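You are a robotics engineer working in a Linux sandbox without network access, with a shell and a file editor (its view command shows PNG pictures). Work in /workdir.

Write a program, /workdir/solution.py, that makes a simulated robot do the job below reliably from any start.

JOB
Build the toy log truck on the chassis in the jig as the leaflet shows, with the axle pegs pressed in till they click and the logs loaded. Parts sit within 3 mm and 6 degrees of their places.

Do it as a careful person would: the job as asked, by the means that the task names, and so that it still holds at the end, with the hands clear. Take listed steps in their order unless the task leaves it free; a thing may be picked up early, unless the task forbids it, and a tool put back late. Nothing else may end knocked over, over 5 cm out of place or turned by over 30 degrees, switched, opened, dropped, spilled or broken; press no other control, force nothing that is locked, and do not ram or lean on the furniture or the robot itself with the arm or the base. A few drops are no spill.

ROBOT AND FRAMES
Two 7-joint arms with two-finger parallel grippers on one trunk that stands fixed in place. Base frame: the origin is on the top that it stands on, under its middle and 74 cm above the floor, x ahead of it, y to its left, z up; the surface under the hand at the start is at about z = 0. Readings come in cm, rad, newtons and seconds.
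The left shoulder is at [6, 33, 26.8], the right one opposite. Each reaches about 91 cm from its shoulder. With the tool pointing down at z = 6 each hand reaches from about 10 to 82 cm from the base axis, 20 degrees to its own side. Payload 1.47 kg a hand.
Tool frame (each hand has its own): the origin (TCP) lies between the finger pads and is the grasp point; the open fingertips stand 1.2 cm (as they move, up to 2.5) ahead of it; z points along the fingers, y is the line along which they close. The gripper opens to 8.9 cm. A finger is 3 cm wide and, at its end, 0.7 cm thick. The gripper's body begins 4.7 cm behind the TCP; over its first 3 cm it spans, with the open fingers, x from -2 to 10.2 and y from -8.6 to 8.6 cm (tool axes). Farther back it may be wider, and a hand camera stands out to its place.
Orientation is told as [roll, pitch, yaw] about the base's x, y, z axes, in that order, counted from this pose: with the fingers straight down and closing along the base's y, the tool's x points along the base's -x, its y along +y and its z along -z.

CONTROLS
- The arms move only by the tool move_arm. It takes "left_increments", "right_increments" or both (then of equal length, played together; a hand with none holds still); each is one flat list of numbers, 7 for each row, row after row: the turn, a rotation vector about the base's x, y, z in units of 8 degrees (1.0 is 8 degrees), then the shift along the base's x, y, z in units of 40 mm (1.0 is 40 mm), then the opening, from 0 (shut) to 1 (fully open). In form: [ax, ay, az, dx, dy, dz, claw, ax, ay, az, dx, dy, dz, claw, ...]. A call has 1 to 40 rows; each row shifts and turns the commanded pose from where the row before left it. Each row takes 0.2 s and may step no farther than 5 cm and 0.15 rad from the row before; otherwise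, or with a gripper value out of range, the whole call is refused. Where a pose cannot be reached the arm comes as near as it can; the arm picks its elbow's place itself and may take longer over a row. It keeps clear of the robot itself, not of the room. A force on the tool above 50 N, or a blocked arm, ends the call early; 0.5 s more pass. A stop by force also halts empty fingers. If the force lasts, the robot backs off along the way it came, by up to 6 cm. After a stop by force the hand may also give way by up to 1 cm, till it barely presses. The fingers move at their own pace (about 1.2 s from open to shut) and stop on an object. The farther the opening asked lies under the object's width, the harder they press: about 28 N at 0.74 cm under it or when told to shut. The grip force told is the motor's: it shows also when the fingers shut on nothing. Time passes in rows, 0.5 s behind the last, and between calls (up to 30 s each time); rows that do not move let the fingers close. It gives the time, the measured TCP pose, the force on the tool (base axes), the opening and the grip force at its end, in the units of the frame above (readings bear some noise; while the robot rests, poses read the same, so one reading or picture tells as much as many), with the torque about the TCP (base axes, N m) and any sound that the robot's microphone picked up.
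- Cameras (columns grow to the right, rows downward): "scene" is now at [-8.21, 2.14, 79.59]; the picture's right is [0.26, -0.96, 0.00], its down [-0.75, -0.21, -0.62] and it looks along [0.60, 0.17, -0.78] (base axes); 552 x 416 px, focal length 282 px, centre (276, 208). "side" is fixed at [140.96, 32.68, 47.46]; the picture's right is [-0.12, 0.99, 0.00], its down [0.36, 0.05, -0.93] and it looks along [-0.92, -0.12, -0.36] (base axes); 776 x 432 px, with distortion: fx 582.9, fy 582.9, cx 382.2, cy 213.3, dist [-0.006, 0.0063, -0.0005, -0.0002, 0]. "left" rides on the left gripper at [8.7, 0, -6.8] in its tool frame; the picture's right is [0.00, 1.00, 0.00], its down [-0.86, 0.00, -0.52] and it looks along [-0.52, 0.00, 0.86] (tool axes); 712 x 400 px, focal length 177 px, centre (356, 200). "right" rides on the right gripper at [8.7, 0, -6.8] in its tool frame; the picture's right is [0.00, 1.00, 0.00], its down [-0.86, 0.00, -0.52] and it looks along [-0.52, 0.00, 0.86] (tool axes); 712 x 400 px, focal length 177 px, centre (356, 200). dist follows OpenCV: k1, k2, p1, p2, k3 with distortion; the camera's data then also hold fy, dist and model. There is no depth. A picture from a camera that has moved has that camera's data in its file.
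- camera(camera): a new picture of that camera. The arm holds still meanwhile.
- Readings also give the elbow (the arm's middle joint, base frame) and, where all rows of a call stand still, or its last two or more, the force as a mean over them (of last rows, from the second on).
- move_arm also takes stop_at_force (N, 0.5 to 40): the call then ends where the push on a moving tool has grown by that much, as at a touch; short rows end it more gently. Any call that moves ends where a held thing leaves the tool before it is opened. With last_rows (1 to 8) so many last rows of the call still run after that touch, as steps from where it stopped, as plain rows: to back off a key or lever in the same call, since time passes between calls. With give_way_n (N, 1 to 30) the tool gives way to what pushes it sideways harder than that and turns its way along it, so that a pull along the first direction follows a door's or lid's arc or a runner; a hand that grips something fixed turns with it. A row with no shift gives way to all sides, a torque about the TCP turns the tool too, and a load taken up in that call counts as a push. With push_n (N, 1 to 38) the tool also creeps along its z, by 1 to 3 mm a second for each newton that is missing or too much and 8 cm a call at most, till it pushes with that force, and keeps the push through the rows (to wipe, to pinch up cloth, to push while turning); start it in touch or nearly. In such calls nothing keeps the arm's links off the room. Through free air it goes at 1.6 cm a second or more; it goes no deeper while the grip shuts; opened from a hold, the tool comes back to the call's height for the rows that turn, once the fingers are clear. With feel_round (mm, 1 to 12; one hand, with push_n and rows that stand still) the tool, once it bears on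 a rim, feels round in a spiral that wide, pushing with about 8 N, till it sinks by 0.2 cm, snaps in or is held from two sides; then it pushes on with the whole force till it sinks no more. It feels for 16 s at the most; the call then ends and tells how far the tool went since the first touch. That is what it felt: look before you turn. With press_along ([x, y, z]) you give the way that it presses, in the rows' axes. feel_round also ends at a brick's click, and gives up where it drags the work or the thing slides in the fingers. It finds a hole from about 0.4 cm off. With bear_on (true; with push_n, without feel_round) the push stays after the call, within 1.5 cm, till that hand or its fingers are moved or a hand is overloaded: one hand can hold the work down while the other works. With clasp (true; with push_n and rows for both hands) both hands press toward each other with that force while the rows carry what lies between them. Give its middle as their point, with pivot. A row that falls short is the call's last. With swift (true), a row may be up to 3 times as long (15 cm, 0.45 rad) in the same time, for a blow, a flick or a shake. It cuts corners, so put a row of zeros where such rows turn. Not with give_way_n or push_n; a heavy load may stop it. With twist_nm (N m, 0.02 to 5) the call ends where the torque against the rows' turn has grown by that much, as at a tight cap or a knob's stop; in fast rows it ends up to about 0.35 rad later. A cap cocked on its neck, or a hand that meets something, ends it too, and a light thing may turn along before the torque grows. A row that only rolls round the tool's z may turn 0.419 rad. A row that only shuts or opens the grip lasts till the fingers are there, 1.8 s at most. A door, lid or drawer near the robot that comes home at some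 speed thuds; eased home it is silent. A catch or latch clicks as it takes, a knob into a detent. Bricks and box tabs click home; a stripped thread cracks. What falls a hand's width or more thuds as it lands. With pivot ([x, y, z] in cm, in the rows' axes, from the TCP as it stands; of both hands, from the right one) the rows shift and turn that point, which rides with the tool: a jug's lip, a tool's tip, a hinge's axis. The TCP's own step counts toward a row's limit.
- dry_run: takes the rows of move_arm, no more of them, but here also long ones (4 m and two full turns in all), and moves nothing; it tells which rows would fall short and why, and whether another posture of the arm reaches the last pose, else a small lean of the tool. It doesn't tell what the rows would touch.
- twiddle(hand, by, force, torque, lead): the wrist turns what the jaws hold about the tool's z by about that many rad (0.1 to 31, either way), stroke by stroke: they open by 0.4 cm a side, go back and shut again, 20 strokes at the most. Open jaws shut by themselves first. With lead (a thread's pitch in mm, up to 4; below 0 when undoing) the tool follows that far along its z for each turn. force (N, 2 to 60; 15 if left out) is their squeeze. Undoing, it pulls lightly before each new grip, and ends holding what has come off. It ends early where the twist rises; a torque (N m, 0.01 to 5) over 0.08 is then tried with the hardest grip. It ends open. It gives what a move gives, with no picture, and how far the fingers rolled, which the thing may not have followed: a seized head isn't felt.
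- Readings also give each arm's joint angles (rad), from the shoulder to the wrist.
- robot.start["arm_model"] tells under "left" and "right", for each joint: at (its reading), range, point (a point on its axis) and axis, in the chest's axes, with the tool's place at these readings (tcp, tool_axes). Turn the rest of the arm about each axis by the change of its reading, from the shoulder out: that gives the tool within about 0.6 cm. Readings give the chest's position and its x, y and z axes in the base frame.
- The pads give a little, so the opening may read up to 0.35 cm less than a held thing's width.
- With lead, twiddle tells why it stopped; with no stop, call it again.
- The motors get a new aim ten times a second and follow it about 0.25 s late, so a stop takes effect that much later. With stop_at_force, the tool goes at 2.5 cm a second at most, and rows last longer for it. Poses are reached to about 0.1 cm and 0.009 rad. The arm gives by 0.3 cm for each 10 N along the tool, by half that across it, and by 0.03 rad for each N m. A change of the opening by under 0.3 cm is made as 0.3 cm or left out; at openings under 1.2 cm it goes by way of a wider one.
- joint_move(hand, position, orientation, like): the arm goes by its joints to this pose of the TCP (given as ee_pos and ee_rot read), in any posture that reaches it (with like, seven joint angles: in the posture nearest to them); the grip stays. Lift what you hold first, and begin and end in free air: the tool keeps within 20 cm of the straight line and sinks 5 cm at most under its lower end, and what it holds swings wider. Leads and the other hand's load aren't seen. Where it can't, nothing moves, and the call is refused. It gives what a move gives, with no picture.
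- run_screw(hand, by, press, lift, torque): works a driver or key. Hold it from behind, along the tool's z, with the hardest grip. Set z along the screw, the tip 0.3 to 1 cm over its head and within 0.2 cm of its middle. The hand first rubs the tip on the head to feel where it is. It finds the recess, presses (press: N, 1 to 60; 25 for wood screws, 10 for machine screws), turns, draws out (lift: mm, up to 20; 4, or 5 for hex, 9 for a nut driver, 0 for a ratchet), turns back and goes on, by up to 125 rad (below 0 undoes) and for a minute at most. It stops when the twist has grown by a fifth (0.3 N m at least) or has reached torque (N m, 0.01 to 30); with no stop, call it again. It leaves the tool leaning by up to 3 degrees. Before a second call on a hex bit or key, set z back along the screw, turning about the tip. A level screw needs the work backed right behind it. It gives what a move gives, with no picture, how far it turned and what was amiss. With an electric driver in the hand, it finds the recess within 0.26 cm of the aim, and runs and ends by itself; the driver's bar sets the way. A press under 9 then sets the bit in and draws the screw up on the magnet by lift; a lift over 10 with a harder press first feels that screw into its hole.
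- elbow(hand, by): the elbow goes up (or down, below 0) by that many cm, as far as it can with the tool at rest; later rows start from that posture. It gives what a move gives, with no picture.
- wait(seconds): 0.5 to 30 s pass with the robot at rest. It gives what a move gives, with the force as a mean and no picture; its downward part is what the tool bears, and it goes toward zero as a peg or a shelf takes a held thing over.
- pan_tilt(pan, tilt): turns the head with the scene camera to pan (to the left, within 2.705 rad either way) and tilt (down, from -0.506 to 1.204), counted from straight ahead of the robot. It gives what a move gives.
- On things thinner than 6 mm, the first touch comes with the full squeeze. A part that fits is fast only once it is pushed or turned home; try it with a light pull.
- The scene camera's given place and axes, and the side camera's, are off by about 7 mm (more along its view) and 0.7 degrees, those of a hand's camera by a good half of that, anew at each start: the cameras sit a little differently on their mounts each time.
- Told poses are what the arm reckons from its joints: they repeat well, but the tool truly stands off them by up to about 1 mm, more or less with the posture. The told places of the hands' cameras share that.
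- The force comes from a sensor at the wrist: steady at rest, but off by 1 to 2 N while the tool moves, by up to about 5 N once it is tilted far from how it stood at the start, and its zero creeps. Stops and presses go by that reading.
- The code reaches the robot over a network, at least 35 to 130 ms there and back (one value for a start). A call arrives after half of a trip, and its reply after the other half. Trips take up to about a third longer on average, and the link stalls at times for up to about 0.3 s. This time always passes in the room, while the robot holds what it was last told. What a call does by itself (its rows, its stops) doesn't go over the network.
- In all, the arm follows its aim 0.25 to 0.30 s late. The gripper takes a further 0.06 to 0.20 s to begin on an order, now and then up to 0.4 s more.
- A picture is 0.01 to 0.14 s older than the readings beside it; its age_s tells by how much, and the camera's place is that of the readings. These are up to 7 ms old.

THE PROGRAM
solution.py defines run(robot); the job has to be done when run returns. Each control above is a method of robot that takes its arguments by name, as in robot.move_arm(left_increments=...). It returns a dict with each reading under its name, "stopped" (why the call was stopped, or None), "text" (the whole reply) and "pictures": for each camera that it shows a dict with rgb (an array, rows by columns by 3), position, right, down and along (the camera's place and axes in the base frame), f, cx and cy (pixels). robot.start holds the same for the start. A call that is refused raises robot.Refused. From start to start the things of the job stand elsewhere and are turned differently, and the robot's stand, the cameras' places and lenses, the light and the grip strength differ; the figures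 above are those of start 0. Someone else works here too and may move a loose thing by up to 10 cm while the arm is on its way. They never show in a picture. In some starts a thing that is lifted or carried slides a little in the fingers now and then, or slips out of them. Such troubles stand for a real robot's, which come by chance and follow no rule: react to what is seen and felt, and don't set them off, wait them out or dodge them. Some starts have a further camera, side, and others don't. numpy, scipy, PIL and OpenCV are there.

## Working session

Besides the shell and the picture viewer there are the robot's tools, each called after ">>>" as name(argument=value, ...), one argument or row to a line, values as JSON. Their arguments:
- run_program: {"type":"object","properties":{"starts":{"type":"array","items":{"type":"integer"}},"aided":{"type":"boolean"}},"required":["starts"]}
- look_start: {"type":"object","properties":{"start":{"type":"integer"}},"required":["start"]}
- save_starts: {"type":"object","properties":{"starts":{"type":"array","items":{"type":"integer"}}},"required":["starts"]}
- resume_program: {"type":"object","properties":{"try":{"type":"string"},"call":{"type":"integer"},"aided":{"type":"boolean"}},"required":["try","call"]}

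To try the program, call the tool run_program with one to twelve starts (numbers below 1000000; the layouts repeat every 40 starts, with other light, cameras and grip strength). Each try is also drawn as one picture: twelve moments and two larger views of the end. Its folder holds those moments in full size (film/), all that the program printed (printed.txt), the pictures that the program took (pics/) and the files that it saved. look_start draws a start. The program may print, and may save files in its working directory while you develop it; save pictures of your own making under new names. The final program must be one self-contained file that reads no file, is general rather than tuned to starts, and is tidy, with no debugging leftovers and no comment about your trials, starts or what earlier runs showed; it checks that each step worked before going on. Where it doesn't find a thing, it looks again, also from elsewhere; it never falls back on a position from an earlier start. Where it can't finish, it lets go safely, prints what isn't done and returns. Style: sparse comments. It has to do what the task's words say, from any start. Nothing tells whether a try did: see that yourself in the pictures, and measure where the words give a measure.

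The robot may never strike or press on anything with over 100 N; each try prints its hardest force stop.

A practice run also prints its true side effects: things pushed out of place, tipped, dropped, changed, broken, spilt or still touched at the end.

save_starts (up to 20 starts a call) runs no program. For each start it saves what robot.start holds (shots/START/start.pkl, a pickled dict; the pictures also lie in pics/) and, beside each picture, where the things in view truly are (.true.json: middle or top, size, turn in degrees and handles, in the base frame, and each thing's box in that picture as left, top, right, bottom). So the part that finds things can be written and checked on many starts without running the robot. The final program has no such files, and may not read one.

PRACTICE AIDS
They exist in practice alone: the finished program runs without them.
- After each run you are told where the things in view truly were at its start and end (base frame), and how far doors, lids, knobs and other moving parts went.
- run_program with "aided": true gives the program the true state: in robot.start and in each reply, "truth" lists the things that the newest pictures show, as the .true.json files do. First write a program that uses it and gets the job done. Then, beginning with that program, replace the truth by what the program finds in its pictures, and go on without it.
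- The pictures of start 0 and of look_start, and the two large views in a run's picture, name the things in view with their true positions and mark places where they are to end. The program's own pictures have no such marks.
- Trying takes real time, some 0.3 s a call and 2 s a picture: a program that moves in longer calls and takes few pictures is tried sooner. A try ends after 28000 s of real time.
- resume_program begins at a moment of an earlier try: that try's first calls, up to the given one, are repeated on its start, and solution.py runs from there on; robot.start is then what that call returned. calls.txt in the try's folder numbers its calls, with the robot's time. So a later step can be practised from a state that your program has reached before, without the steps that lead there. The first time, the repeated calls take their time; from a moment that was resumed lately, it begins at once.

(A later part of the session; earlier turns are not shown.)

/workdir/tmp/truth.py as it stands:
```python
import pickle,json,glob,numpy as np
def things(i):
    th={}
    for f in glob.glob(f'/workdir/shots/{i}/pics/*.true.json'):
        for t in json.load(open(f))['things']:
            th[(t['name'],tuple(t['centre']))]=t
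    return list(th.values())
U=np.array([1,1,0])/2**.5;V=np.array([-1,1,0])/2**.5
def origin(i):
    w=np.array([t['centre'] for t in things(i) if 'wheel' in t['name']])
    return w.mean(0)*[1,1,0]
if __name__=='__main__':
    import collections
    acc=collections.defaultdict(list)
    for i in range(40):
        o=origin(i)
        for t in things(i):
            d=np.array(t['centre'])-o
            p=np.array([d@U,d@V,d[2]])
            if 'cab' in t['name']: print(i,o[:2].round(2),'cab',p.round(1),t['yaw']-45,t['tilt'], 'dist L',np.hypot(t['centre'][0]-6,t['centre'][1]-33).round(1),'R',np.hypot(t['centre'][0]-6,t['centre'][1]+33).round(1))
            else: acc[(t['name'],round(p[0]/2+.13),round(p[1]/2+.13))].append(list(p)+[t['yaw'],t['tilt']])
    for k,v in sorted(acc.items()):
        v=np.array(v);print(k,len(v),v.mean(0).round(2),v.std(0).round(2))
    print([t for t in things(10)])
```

View /workdir/tmp/f.png

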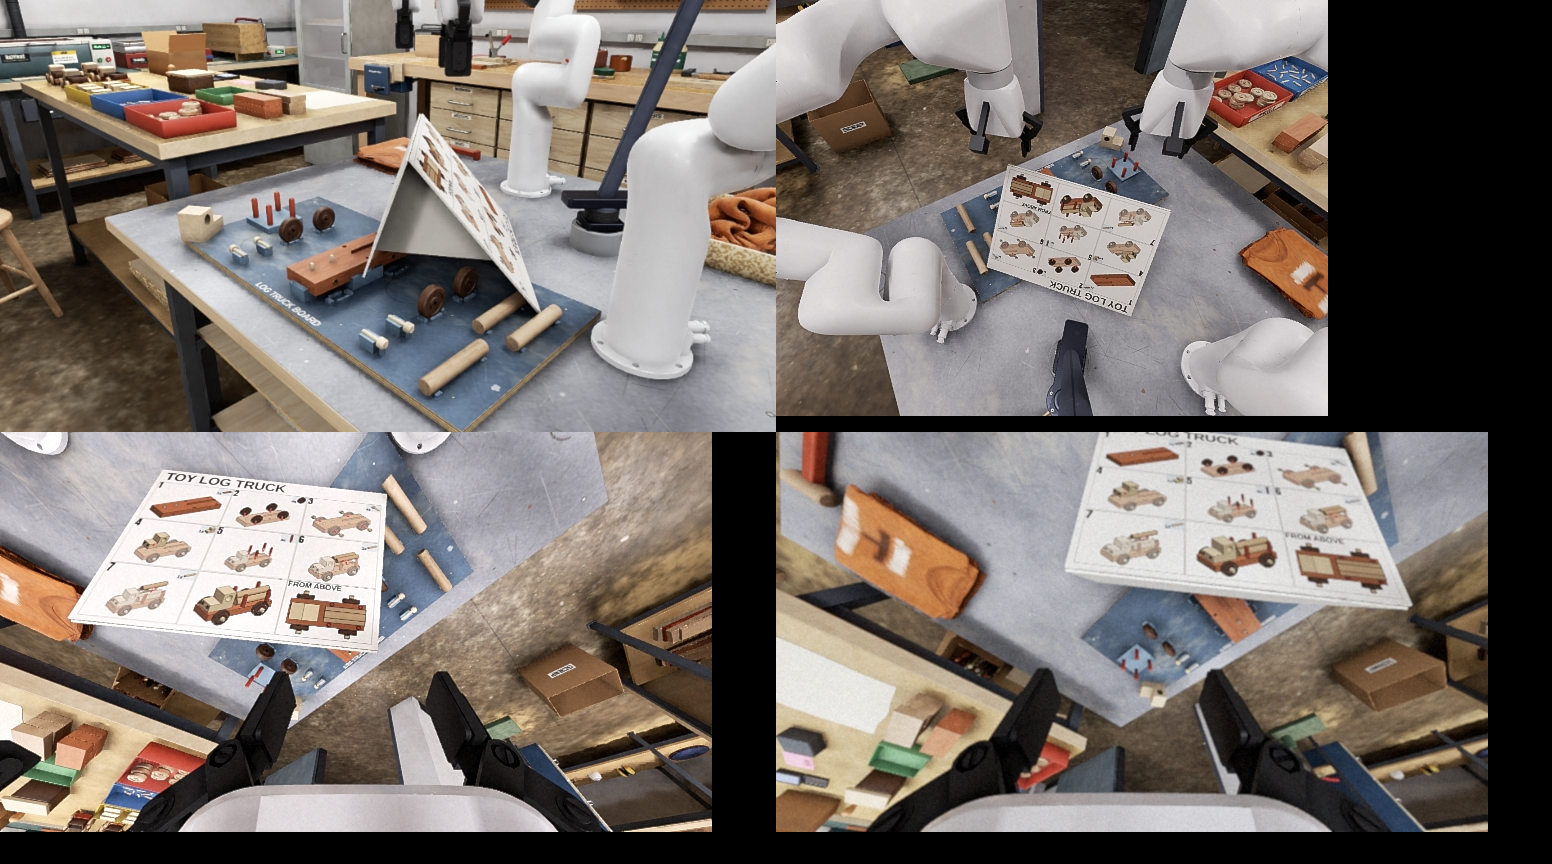

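```bash
cd /workdir; mkdir -p dev; cat > dev/kin0.py <<'E'
import pickle, time
import numpy as np
from scipy.spatial.transform import Rotation as Ro
R0=np.diag([-1.,1,-1])
def unit(v):
    v=np.asarray(v,float);return v/np.linalg.norm(v)
def rot(v): return Ro.from_rotvec(v).as_matrix()
def rvec(R): return Ro.from_matrix(R).as_rotvec()
class Chain:
    def __init__(s,start,hand):
        m=start['arm_model'][hand]
        C=np.array(start['chest axes']).T;c=np.array(start['chest position'])
        s.q0=np.array(m['at']);s.lim=np.array(m['range'])
        s.pt=np.array(m['point'])@C.T+c;s.ax=np.array([unit(a) for a in np.array(m['axis'])@C.T])
        s.tcp=C@m['tcp']+c;s.R=C@np.array(m['tool_axes']).T
        s.K=[np.cross(np.eye(3),a) for a in s.ax]
    def fk(s,q):
        R=np.eye(3);t=np.zeros(3);P=[];A=[]
        for i,d in enumerate(q-s.q0):
            P.append(R@s.pt[i]+t);A.append(R@s.ax[i])
            K=s.K[i];Ri=np.eye(3)+np.sin(d)*K+(1-np.cos(d))*K@K
            t=t+R@(s.pt[i]-Ri@s.pt[i]);R=R@Ri
        return R@s.tcp+t,R@s.R,np.array(P),np.array(A)
    def ik(s,p,R,q,n=100):
        q=np.array(q,float)
        for _ in range(n):
            p1,R1,P,A=s.fk(q)
            e=np.r_[(p-p1)/30,rvec(R@R1.T)]
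            if np.linalg.norm(e)<1e-4: break
            J=np.vstack([np.cross(A,p1-P).T/30,A.T])
            dq=J.T@np.linalg.solve(J@J.T+1e-3*np.eye(6),e)
            q=np.clip(q+dq*min(1,.3/np.abs(dq).max()),s.lim[:,0]+.05,s.lim[:,1]-.05)
        return q,np.linalg.norm(e)
def pose(r,h):
    return np.array(r[h+'_ee_pos']),Ro.from_euler('xyz',r[h+'_ee_rot']).as_matrix()@R0
def eul(R): return [float(a) for a in Ro.from_matrix(R@R0.T).as_euler('xyz')]
def tool(heading,tilt=0):
    "heading: direction of tool +x (deg); tilt>0: fingers lean toward +x"
    h=np.radians(heading);t=np.radians(tilt)
    d=np.array([np.cos(h),np.sin(h),0]);up=np.array([0,0,1.])
    z=-up*np.cos(t)+d*np.sin(t);x=d*np.cos(t)+up*np.sin(t)
    return np.c_[x,np.cross(z,x),z]
def rows(p0,Ra,p1,Rb,g,step=3.,turn=.12):
    w=rvec(Rb@Ra.T);n=int(max(1,np.ceil(np.linalg.norm(p1-p0)/step),np.ceil(np.linalg.norm(w)/turn)))
    return [float(v) for v in list(w/n/np.radians(8))+list((p1-p0)/n/4)+[g]]*n
E
cat dev/kin0.py - > solution.py <<'E'

def run(robot):
    st=robot.start
    w=np.array([t['centre'] for t in st['truth'] if 'wheel' in t['name']]);print(st['truth'][:2],len(w))
    O=w.mean(0)*[1,1,0];U=unit([1,1,0]);V=unit([-1,1,0])
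    B=lambda u,v,z:O+u*U+v*V+[0,0,z]
    ch=Chain(st,'left');log=[]
    r=robot.joint_move(hand='right',position=[30,-45,40],orientation=[0,0,0])
    print(r['text'],r.keys())
    q=np.array([0,0,0,1.5,0,1.5,0.])
    def go(p,R):
        nonlocal r
        q1,e=ch.ik(p,R,q)
        r=robot.joint_move(hand='left',position=[float(x) for x in p],orientation=eul(R),like=[float(x) for x in q1])
        print('jm',q1.round(2),e,r['left_joint angles'],r['t'])
    def mv(p,R):
        nonlocal r
        p0,Ra=pose(r,'left')
        a=rows(p0,Ra,p,R,1)
        for k in range(0,len(a),280):
            t0=time.time()
            r=robot.move_arm(left_increments=a[k:k+280])
        p0,Ra=pose(r,'left')
        print('mv',(p-p0).round(2),rvec(R@Ra.T).round(3),r['left_joint angles'],r['t'],list(r.get('pictures',{})),r['stopped'],round(time.time()-t0,1))
    def shot(n):
        c=robot.camera(camera='left')
        if not log: print(c['text'],c.keys())
        log.append((n,{k:v for k,v in c.items() if k!='pictures'},dict(c['pictures']['left']),{k:v for k,v in r.items() if k!='pictures'}))
    go(B(6,0,32),tool(0))
    shot('high')
    for n,(u,v,z,h,t) in enumerate([(6,0,20,45,0),(10,0,12,45,0),(2,0,12,45,0),(-2,0,12,45,31),(6,0,12,45,31),(6,-5,11,-45,0),(0,-5,11,-45,0),(12,-5,11,-45,0),
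            (0,-8,10,-45,-20),(12,-8,10,-45,-20),(4,-10,11,-45,31),(13,-16,10,-45,20),(2,-24,12,-45,31),(0,-17,13,-45,20),(6,0,22,-45,0),(6,0,22,45,0),(6,5,11,135,0),(0,8,10,135,-20),(12,8,10,135,-20),(13,18,9,135,0),(13,18,9,45,0),(2,26,12,45,0),(0,18,12,45,0)]):
        mv(B(u,v,z),tool(h,t));shot((u,v,z,h,t))
    mv(B(6,0,25),tool(45))
    print(r['text'])
    for n,(u,v,z,h,t) in enumerate([(-8,-8,22,45,-30),(-10,-8,15,45,-30),(-10,-18,18,45,-30)]):
        mv(B(u,v,z),tool(h,t));shot((u,v,z,h,t))
    pickle.dump(log,open('log.pkl','wb'))
E
```

```text
(no output)
```

>>> run_program(
  starts=[3],
  aided=true,
)

```text
start 3: the program ran to its end; ended at 65 s after 56 calls; force stops 0; side effects: none; picture: runs/004_start3/film.png
truly, at the start (base frame, cm): log truck cab middle [84.2, 15.4, 4.3], turned -51.0 degrees; walnut truck wheel middle [66.8, 15.9, 3.9], turned 45.0 degrees; walnut truck wheel middle [41.3, 41.3, 3.9], turned 45.0 degrees; walnut truck wheel middle [61.1, 10.2, 3.9], turned 45.0 degrees; walnut truck wheel middle [35.7, 35.7, 3.9], turned 45.0 degrees; red stake middle [72.1, 10.6, 4.3], turned 135.0 degrees; red stake middle [68.2, 6.7, 4.3], turned 135.0 degrees; red stake middle [76.0, 6.7, 4.3], turned 135.0 degrees; red stake middle [72.1, 2.8, 4.3], turned 135.0 degrees; oak toy log middle [31.2, 41.7, 2.5], turned 135.0 degrees; oak toy log middle [27.3, 45.6, 2.5], turned 135.0 degrees; oak toy log middle [39.3, 54.0, 2.5], turned 135.0 degrees; headed axle peg middle [74.9, 24.1, 3.2], turned -136.0 degrees; headed axle peg middle [49.6, 49.4, 3.2], turned -135.0 degrees; headed axle peg middle [71.3, 20.6, 3.2], turned -136.0 degrees; headed axle peg middle [46.1, 45.9, 3.2], turned -135.0 degrees
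truly, at the end (base frame, cm): log truck cab middle [84.2, 15.4, 4.3], turned -51.0 degrees; walnut truck wheel middle [66.8, 15.9, 3.9], turned 45.0 degrees; walnut truck wheel middle [41.3, 41.3, 3.9], turned 45.0 degrees; walnut truck wheel middle [61.1, 10.2, 3.9], turned 45.0 degrees; walnut truck wheel middle [35.7, 35.7, 3.9], turned 45.0 degrees; red stake middle [72.1, 10.6, 4.3], turned 135.0 degrees; red stake middle [68.2, 6.7, 4.3], turned 135.0 degrees; red stake middle [76.0, 6.7, 4.3], turned 135.0 degrees; red stake middle [72.1, 2.8, 4.3], turned 135.0 degrees; oak toy log middle [31.2, 41.7, 2.5], turned 135.0 degrees; oak toy log middle [27.3, 45.6, 2.5], turned 135.0 degrees; oak toy log middle [39.3, 54.0, 2.5], turned 135.0 degrees; headed axle peg middle [74.9, 24.1, 3.2], turned -136.0 degrees; headed axle peg middle [49.6, 49.4, 3.2], turned -135.0 degrees; headed axle peg middle [71.3, 20.6, 3.2], turned -136.0 degrees; headed axle peg middle [46.1, 45.9, 3.2], turned -135.0 degrees
.3 [] None 1.6
mv [-0.    0.07 -0.03] [-0.002  0.004 -0.   ] [-0.086, 0.6, 0.445, 1.808, 0.089, 0.307, -0.634] 33.0 [] None 1.6
mv [ 0.02 -0.08  0.04] [ 0.001  0.005 -0.001] [-0.079, 0.4, 0.391, 1.967, 0.047, 0.492, -0.56] 34.4 [] None 2.0
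mv [ 0.09  0.01 -0.05] [ 0.004 -0.001  0.002] [-0.225, 0.094, 0.295, 1.955, -0.026, 1.096, -0.707] 36.6 [] None 1.9
mv [-0.1   0.07  0.01] [ 0.005 -0.005 -0.   ] [-0.141, 0.101, 0.208, 1.944, -0.017, 1.101, 0.86] 40.2 [] None 3.4
mv [-0.01  0.   -0.13] [ 0.    -0.003 -0.005] [-0.091, 0.134, 0.079, 2.243, -0.016, 0.768, 2.361] 43.8 [] None 3.3
mv [ 0.04 -0.05  0.1 ] [-0.003  0.003  0.003] [-0.075, -0.126, 0.068, 2.669, 0.653, 0.424, 1.768] 45.4 [] None 2.4
mv [-0.06 -0.01 -0.03] [-0.    -0.003  0.   ] [-0.178, 0.159, -0.038, 2.309, 0.581, 0.562, 1.662] 47.2 [] None 2.8
mv [-0.   -0.01 -0.01] [ 0.004  0.001 -0.001] [-0.152, 0.127, -0.188, 2.328, 0.042, 0.689, 1.986] 48.8 [] None 2.0
mv [ 0.02 -0.01  0.02] [ 0.001  0.001 -0.001] [-0.255, 0.124, -0.086, 2.33, 0.017, 0.686, 0.435] 52.4 [] None 3.4
mv [-0.1   0.04 -0.03] [-0.002  0.004 -0.002] [-0.347, -0.384, -0.073, 2.758, -0.038, 0.764, 0.4] 55.0 [] None 2.6
mv [ 0.03 -0.02  0.01] [-0.002  0.004 -0.002] [-0.237, -0.307, 0.072, 2.695, 0.03, 0.75, 0.595] 56.6 [] None 2.0
mv [ 0.13 -0.01  0.06] [ 0.002 -0.005  0.004] [-0.138, 0.073, 0.202, 1.892, -0.012, 1.182, 0.852] 59.8 [] None 3.3
t: 59.8
left_ee_pos: [55.34, 30.03, 24.94]
left_ee_rot: [-0.002, -0.005, -2.36]
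left_force: [0.0, 0.1, 0.1]
left_wrist_torque: [-0.02, 0.01, 0.01]
left_width: 8.88
left_grasp_force: 0.1
left_joint angles: [-0.138, 0.073, 0.202, 1.892, -0.012, 1.182, 0.852]
left_elbow: [13.39, 33.0, 55.57]
right_ee_pos: [29.99, -44.99, 40.01]
right_ee_rot: [-0.002, -0.002, 0.0]
right_force: [0.2, 0.0, 0.3]
right_wrist_torque: [-0.01, 0.03, 0.01]
right_width: 8.88
right_grasp_force: 0.0
right_joint angles: [1.009, -1.103, -0.607, 2.053, -0.606, 2.026, -2.733]
right_elbow: [-4.4, -55.12, 43.91]
left joints allow a turn about the tool's z of: [3.84, -2.094]
chest position: [0.01, -0.01, 26.81]
chest axes: [[1.0, 0.0, 0.0], [0.0, 1.0, 0.0], [0.0, 0.0, 1.0]]
head pan, tilt: [0.363, 0.867]
mv [ 0.01 -0.03 -0.04] [-0.    -0.002  0.005] [-0.07, 0.302, 0.295, 1.721, 0.354, 1.438, 0.904] 61.7 [] None 2.8
mv [-0.01 -0.06  0.01] [-0.001  0.001 -0.003] [-0.04, 0.337, 0.3, 1.881, 0.37, 1.234, 0.871] 63.1 [] None 1.3
mv [-0.02 -0.02  0.05] [-0.002 -0.    -0.004] [0.082, 0.604, 0.311, 1.412, 0.302, 1.382, 1.058] 64.7 [] None 2.1
```

```bash
cd /workdir; ls runs/004_start3 runs/004_start3/pics | head -30; head -c 3500 runs/004_start3/printed.txt; head -5 runs/004_start3/calls.txt; cat > tmp/g.py <<'E'
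import pickle,numpy as np,cv2,sys
log=pickle.load(open('runs/004_start3/log.pkl','rb'))
ids=[int(a) for a in sys.argv[1:]]
ims=[]
for i in ids:
    im=log[i][2]['rgb'][:,:,::-1].copy();cv2.putText(im,f'{i} {log[i][0]}',(5,390),0,.6,(0,0,255),2);ims.append(im)
while len(ims)%2: ims.append(ims[0]*0)
cv2.imwrite('tmp/f.png',np.vstack([np.hstack(ims[k:k+2]) for k in range(0,len(ims),2)]))
E
python3 tmp/g.py 0 2 4 6 9 11
```

```text
runs/004_start3:
calls.txt
film
film.png
log.pkl
pics
printed.txt
solution.py

runs/004_start3/pics:
000_left.json
000_left.png
000_right.json
000_right.png
000_scene.json
000_scene.png
000_side.json
000_side.png
004_left.json
004_left.png
006_left.json
006_left.png
008_left.json
008_left.png
011_left.json
011_left.png
013_left.json
013_left.png
015_left.json
015_left.png
[{'name': 'log truck cab', 'centre': [84.2, 15.4, 4.3], 'size': [5.0, 7.8, 5.8], 'yaw': -51.0, 'tilt': 0, 'foot_top_z': [1.4, 7.2]}, {'name': 'walnut truck wheel', 'centre': [66.8, 15.9, 3.9], 'size': [5.0, 5.0, 1.4], 'yaw': 45.0, 'tilt': 90, 'foot_top_z': [1.3, 6.5]}] 4
t: 2.5
left_ee_pos: [46.28, 46.04, 37.94]
left_ee_rot: [-0.002, -0.002, 0.0]
left_force: [-0.1, 0.1, 0.0]
left_wrist_torque: [-0.01, -0.02, 0.0]
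left_width: 8.88
left_grasp_force: 0.1
left_joint angles: [-0.654, -0.182, 0.3, 1.792, 0.056, 1.522, 2.779]
left_elbow: [6.69, 31.49, 56.49]
right_ee_pos: [30.0, -45.0, 40.01]
right_ee_rot: [-0.002, 0.0, 0.0]
right_force: [-0.1, 0.0, 0.1]
right_wrist_torque: [-0.01, -0.02, 0.01]
right_width: 8.88
right_grasp_force: 0.1
right_joint angles: [1.009, -1.103, -0.607, 2.053, -0.606, 2.028, -2.731]
right_elbow: [-4.3, -55.11, 43.9]
chest position: [0.01, -0.02, 26.81]
chest axes: [[1.0, 0.0, 0.0], [0.0, 1.0, 0.0], [0.0, 0.0, 1.0]]
head pan, tilt: [0.363, 0.867] dict_keys(['stopped', 'text', 't', 'left_ee_pos', 'left_ee_rot', 'left_force', 'left_wrist_torque', 'left_width', 'left_grasp_force', 'left_joint angles', 'left_elbow', 'right_ee_pos', 'right_ee_rot', 'right_force', 'right_wrist_torque', 'right_width', 'right_grasp_force', 'right_joint angles', 'right_elbow', 'chest position', 'chest axes', 'head pan, tilt', 'truth', 'pictures'])
jm [ 0.03  0.05  0.03  1.71 -0.    1.37  0.06] 6.734041881495648e-06 [0.037, 0.058, 0.023, 1.707, 0.003, 1.379, 0.059] 6.4
taken dict_keys(['stopped', 'text', 'taken', 'truth', 'pictures'])
mv [0.01 0.04 0.01] [-0.004 -0.001  0.002] [0.061, 0.113, 0.0, 1.99, -0.005, 1.042, 0.848] 8.6 [] None 1.6
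mv [ 0.03 -0.06 -0.04] [ 0.001 -0.001 -0.   ] [0.021, 0.302, -0.021, 1.981, 0.01, 0.859, 0.78] 11.0 [] None 1.7
mv [-0.09 -0.04  0.1 ] [ 0.001 -0.001 -0.   ] [0.103, 0.152, 0.021, 2.194, -0.002, 0.798, 0.909] 13.2 [] None 1.5
mv [-0.01  0.02 -0.04] [0.002 0.004 0.002] [0.281, 0.003, 0.063, 2.461, -0.911, 0.63, 1.869] 14.9 [] None 1.5
mv [0.08 0.06 0.01] [ 0.    -0.003 -0.003] [0.187, 0.117, -0.021, 2.337, -0.922, 0.552, 1.724] 17.1 [] None 2.5
mv [-0.04  0.04 -0.03] [ 0.001 -0.001  0.001] [-0.15, 0.367, 0.295, 1.939, -0.138, 0.857, -0.569] 20.8 [] None 3.5
mv [ 0.04 -0.08 -0.01] [-0.001  0.001 -0.002] [-0.101, 0.26, 0.332, 2.093, -0.119, 0.805, -0.482] 22.0 [] None 2.0
mv [-0.02  0.1  -0.02] [-0.001  0.001  0.   ] [-0.182, 0.482, 0.258, 1.761, -0.15, 0.916, -0.646] 23.6 [] None 2.5
mv [ 0.04 -0.13 -0.07] [ 0.     0.007 -0.003] [0.113, 0.571, 0.248, 1.62, -0.291, 1.295, -0.311] 25.4 [] None 2.6
mv [-0.03  0.15  0.05] [ 0.001 -0.006  0.   ] [0.045, 0.82, 0.178, 1.201, -0.326, 1.44, -0.506] 27.0 [] None 1.5
mv [-0.04 -0.17  0.03] [-0.002  0.002  0.   ] [-0.578, 0.375, 0.757, 2.236, 0.386, 0.213, -1.059] 29.5 [] None 2.5
mv [-0.01  0.03 -0.01] [-0.    -0.007 -0.   ] [-0.206, 0.656, 0.36, 1.641, 0.024, 0.618, -0.749] 31.3 [] None 1.6
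mv [-0.    0.07 -0.03] [-0.002  0.004 -0.   ] [-0.086, 0.6, 0.445, 1.808, 0.089, 0.307, -0.634] 33.0 [] None 1.6
mv [ 0.02 -0.08  0.04] [ 0.001  0.005 -0.001] [-0.079, 0.4, 0.391, 1.967, 0.047, 0.492, -0.56] 34.4 [] None 2.0
mv [ 0.09  0.01 -0.05] [ 0.004 -0.001  0.002] [-0.225, 0.094, 0.295, 1.955, -0.026, 1.096, -0.707] 36.6 [] None 1.9
mv [-0.1   0.07  0.01] [ 0.005 -0.005 -0.   ] [-0.141, 0.101, 0.208, 1.944, -0.017, 1.101, 0.86] 40.2 [] None 3.4
mv [-0.01  0.   -0.13] [ 0.    -0.003 -0.005] [-0.091, 0.134, 0.079, 2.243, -0.016, 0.768, 2.361] 43.8 [] None 3.3
mv [ 0.04 -0.05  0.1 ] 1 2.5 s joint_move
2 6.4 s joint_move
3 6.5 s camera
4 8.6 s move_arm
5 8.9 s camera
```

View /workdir/tmp/f.png

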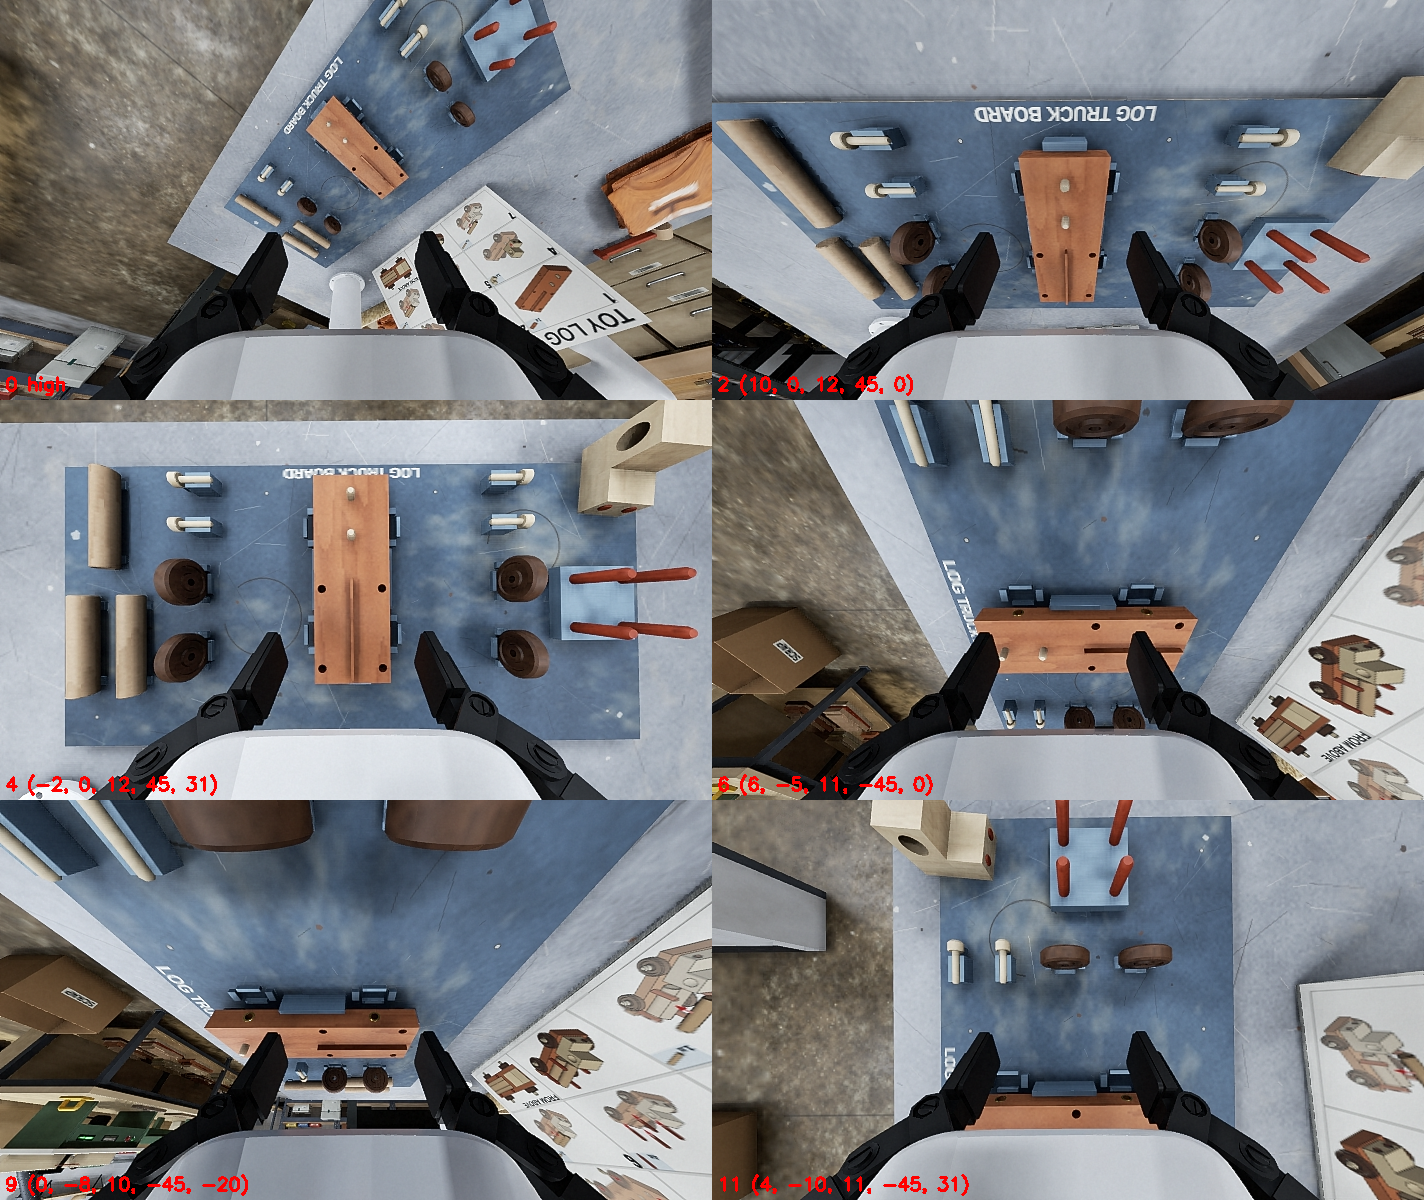

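```bash
cd /workdir; cat > tmp/ba.py <<'E'
import pickle,numpy as np,cv2,sys
sys.path.insert(0,'dev');sys.path.insert(0,'tmp')
from kin0 import *
from truth import *
from scipy.optimize import least_squares
log=pickle.load(open('runs/004_start3/log.pkl','rb'))
O=np.array([51.23,25.77,0]);RB=np.c_[U,V,[0,0,1]]
cams=[]
for n,c,p,r in log:
    R=np.c_[p['right'],p['down'],p['along']];u,s,vt=np.linalg.svd(R);R=u@vt
    pt,Rt=pose(r,'left')
    cams.append((RB.T@(p['position']-O),RB.T@R))
    if len(cams)<4: print(Rt.T@(p['position']-pt),(Rt.T@R).round(4).ravel())
f=176.6
sift=cv2.SIFT_create(contrastThreshold=.015)
F=[]
for n,c,p,r in log:
    g=cv2.cvtColor(p['rgb'],cv2.COLOR_RGB2GRAY)
    m=(g>25).astype('u1');m[300:]=0
    k,d=sift.detectAndCompute(g,m);F.append((np.array([a.pt for a in k])-.25+.5,d))
def rays(px): return np.c_[(px-[356,200])/f,np.ones(len(px))]
M=[]
for i in range(len(log)):
  for j in range(i+1,len(log)):
    m=cv2.BFMatcher().knnMatch(F[i][1],F[j][1],k=2)
    m=[a for a,b in m if a.distance<.7*b.distance]
    for a in m: M.append((i,j,*F[i][0][a.queryIdx],*F[j][0][a.trainIdx]))
M=np.array(M);I=M[:,0].astype(int);J=M[:,1].astype(int)
C=np.array([c[0] for c in cams]);R=np.array([c[1] for c in cams])
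def res(x,sel,full=False):
    R2=R@rot(x[3:6]);C2=C+R@x[:3]
    ra=rays(M[sel,2:4]);rb=rays(M[sel,4:6]);ra[:,:2]*=1+x[6];rb[:,:2]*=1+x[6]
    a=np.einsum('nij,nj->ni',R2[I[sel]],ra);b=np.einsum('nij,nj->ni',R2[J[sel]],rb)
    t=C2[J[sel]]-C2[I[sel]]
    n1=np.cross(t,a);n2=np.cross(t,b)
    e=(n1*b).sum(1)/np.sqrt((np.einsum('nji,nj->ni',R2[J[sel]],n1)[:,:2]**2).sum(1)+(np.einsum('nji,nj->ni',R2[I[sel]],n2)[:,:2]**2).sum(1))*f
    return e
sel=np.abs(res(np.zeros(7),slice(None)))<6
x=np.zeros(7)
for s in (2,.5,.3):
    x=least_squares(res,x,args=(sel,),loss='cauchy',f_scale=s).x
    e=res(x,sel);print(x.round(4),np.median(np.abs(e)),sel.sum())
pickle.dump((C+R@x[:3],R@rot(x[3:6]),[l[2]['rgb'] for l in log],[l[0] for l in log]),open('tmp/cal3.pkl','wb'))
E
python3 tmp/ba.py
```

```text
[ 8.61625425e+00  1.06452541e-03 -6.88729711e+00] [-8.000e-04 -8.556e-01 -5.177e-01  1.000e+00 -5.000e-04 -8.000e-04
  5.000e-04 -5.177e-01  8.556e-01]
[ 8.64020927 -0.09935432 -6.8023902 ] [ 3.000e-04 -8.548e-01 -5.190e-01  1.000e+00  1.300e-03 -1.400e-03
  1.900e-03 -5.190e-01  8.548e-01]
[ 8.64808076 -0.0407431  -6.91865154] [-1.100e-03 -8.558e-01 -5.174e-01  1.000e+00 -1.200e-03 -1.000e-04
 -5.000e-04 -5.174e-01  8.558e-01]
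[ 3.651e-01  1.342e-01 -5.988e-01  6.700e-03 -2.000e-04  6.300e-03
  6.000e-04] 0.19542005988406724 8548
[ 3.680e-01  1.407e-01 -6.328e-01  6.700e-03 -2.000e-04  6.300e-03
  4.000e-04] 0.19319640251091225 8548
[ 3.680e-01  1.410e-01 -6.381e-01  6.700e-03 -1.000e-04  6.300e-03
  4.000e-04] 0.1932724290508232 8548
```

```bash
cd /workdir; cat > tmp/ortho.py <<'E'
import pickle,numpy as np,cv2,sys
C,R,IM,N=pickle.load(open('/workdir/tmp/cal3.pkl','rb'))
def plane(i,ax,val,ra,rb,s=40,grid=1):
    "plane axis ax=val; image x: first other axis range ra; image y: second other range rb (up)"
    o=[k for k in range(3) if k!=ax]
    a=np.arange(ra[0],ra[1],1/s);b=np.arange(rb[1],rb[0],-1/s)
    aa,bb=np.meshgrid(a,b);P=np.zeros(aa.shape+(3,));P[...,o[0]]=aa;P[...,o[1]]=bb;P[...,ax]=val
    d=(P-C[i])@R[i]
    x=d[...,0]/d[...,2]*176.6+355.5;y=d[...,1]/d[...,2]*176.6+199.5
    im=cv2.remap(IM[i],x.astype('f4'),y.astype('f4'),cv2.INTER_CUBIC)[:,:,::-1].copy()
    im=(255*(im/255.)**.7).astype('u1')
    for g in np.arange(np.ceil(ra[0]),ra[1],grid):
        X=int(round((g-ra[0])*s));cv2.putText(im,f'{g:g}',(X-6,12),0,.4,(0,255,255),1)
        for h in np.arange(np.ceil(rb[0]),rb[1],grid):
            Y=int(round((rb[1]-h)*s));cv2.circle(im,(X,Y),1,(0,255,0),-1)
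    for h in np.arange(np.ceil(rb[0]),rb[1],grid):
        cv2.putText(im,f'{h:g}',(0,int((rb[1]-h)*s)+4),0,.4,(0,255,255),1)
    return im
def tri(obs):
    A=np.zeros((3,3));b=np.zeros(3)
    for i,x,y in obs:
        d=R[i]@[(x-355.5)/176.6,(y-199.5)/176.6,1];d/=np.linalg.norm(d);M=np.eye(3)-np.outer(d,d);A+=M;b+=M@C[i]
    return np.linalg.solve(A,b)
def save(rows):
    rows=[np.hstack(r) for r in rows];w=max(r.shape[1] for r in rows)
    cv2.imwrite('/workdir/tmp/f.png',np.vstack([cv2.copyMakeBorder(r,0,2,0,w-r.shape[1],0) for r in rows]))
E
python3 -c "
import sys;sys.path.insert(0,'tmp')
from ortho import *
for i,n in enumerate(N): print(i,n,C[i].round(1))
print(tri([(4,328,188),(6,384,226),(2,329,283)]))
save([[plane(4,2,5.2,(-10,17),(-6,6),50)],[plane(6,2,5.2,(-10,17),(-6,6),50)]])
"
```

```text
0 high [12.  -6.5 39.5]
1 (6, 0, 20, 45, 0) [14.8 -0.3 27.4]
2 (10, 0, 12, 45, 0) [18.9 -0.3 19.6]
3 (2, 0, 12, 45, 0) [10.9 -0.4 19.4]
4 (-2, 0, 12, 45, 31) [ 1.7 -0.3 23.1]
5 (6, 0, 12, 45, 31) [ 9.7 -0.3 23. ]
6 (6, -5, 11, -45, 0) [  5.6 -13.9  18.5]
7 (0, -5, 11, -45, 0) [ -0.5 -13.8  18.6]
8 (12, -5, 11, -45, 0) [ 11.6 -13.9  18.6]
9 (0, -8, 10, -45, -20) [ -0.4 -18.7  14.2]
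10 (12, -8, 10, -45, -20) [ 11.5 -18.9  14. ]
11 (4, -10, 11, -45, 31) [  3.6 -13.7  22. ]
12 (13, -16, 10, -45, 20) [ 12.6 -21.9  20.1]
13 (2, -24, 12, -45, 31) [  1.5 -27.8  23.1]
14 (0, -17, 13, -45, 20) [ -0.4 -22.7  23.1]
15 (6, 0, 22, -45, 0) [ 5.6 -8.8 29.6]
16 (6, 0, 22, 45, 0) [14.9 -0.4 29.5]
17 (6, 5, 11, 135, 0) [ 6.3 13.9 18.7]
18 (0, 8, 10, 135, -20) [ 0.3 18.9 14. ]
19 (12, 8, 10, 135, -20) [12.4 18.9 14.1]
20 (13, 18, 9, 135, 0) [13.3 27.  16.5]
21 (13, 18, 9, 45, 0) [21.8 17.7 16.5]
22 (2, 26, 12, 45, 0) [10.8 25.6 19.6]
23 (0, 18, 12, 45, 0) [ 8.8 17.8 19.5]
24 (-8, -8, 22, 45, -30) [ 3.4 -8.4 24.1]
25 (-10, -8, 15, 45, -30) [ 1.4 -8.2 17.1]
26 (-10, -18, 18, 45, -30) [  1.3 -18.3  20.1]
[2.17801314 1.20077309 5.60396944]
```

View /workdir/tmp/f.png

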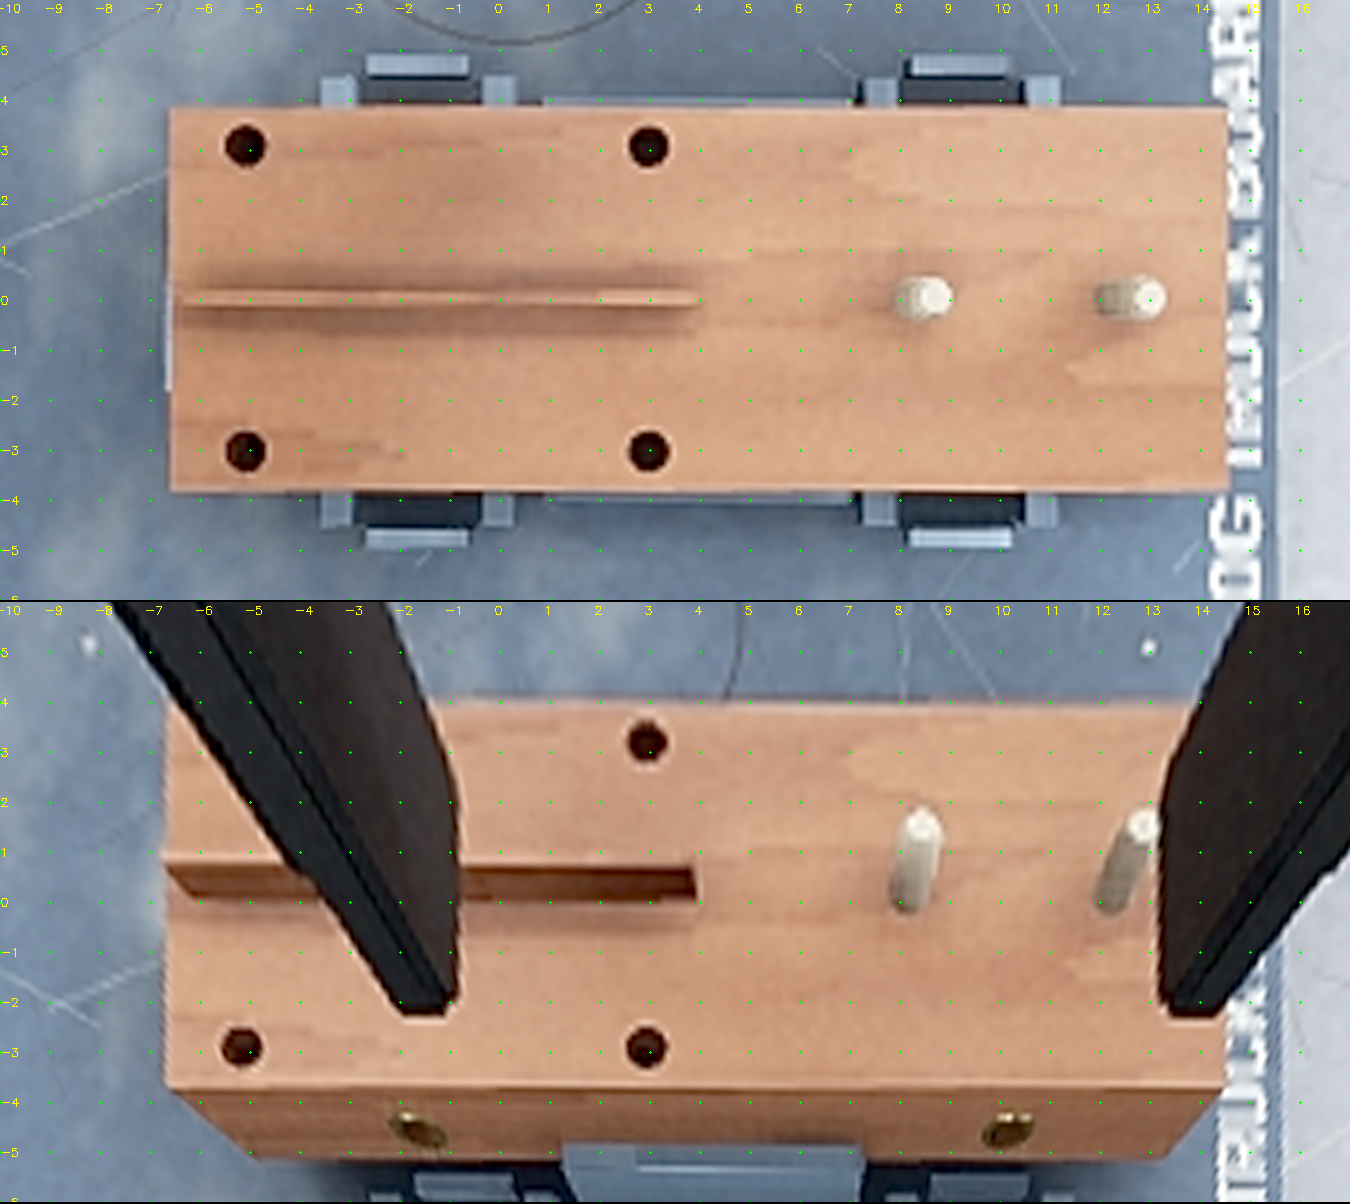

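```bash
cd /workdir; python3 -c "
import sys;sys.path.insert(0,'tmp')
from ortho import *
def crop(i,x0,y0,x1,y1,s):
    im=cv2.resize(IM[i][y0:y1,x0:x1,::-1],None,fx=s,fy=s,interpolation=cv2.INTER_CUBIC)
    return (255*(im/255.)**.7).astype('u1')
save([[plane(9,1,-3.8,(-8,16),(0,8),60)],[plane(12,2,3.2,(8,18),(-22,-14),60),plane(20,2,3.2,(8,18),(14,22),60)],[crop(13,290,160,430,280,4),crop(11,310,0,440,120,4),crop(4,140,140,230,260,4)]])
"; python3 - <<'E'
import pickle,cv2,numpy as np
C,R,IM,N=pickle.load(open('/workdir/tmp/cal3.pkl','rb'))
cv2.imwrite('/workdir/tmp/g.png',np.vstack([cv2.resize(IM[i][100:360,150:600,::-1],None,fx=2.5,fy=2.5,interpolation=cv2.INTER_CUBIC) for i in (25,26)]))
E
```

```text
(no output)
```

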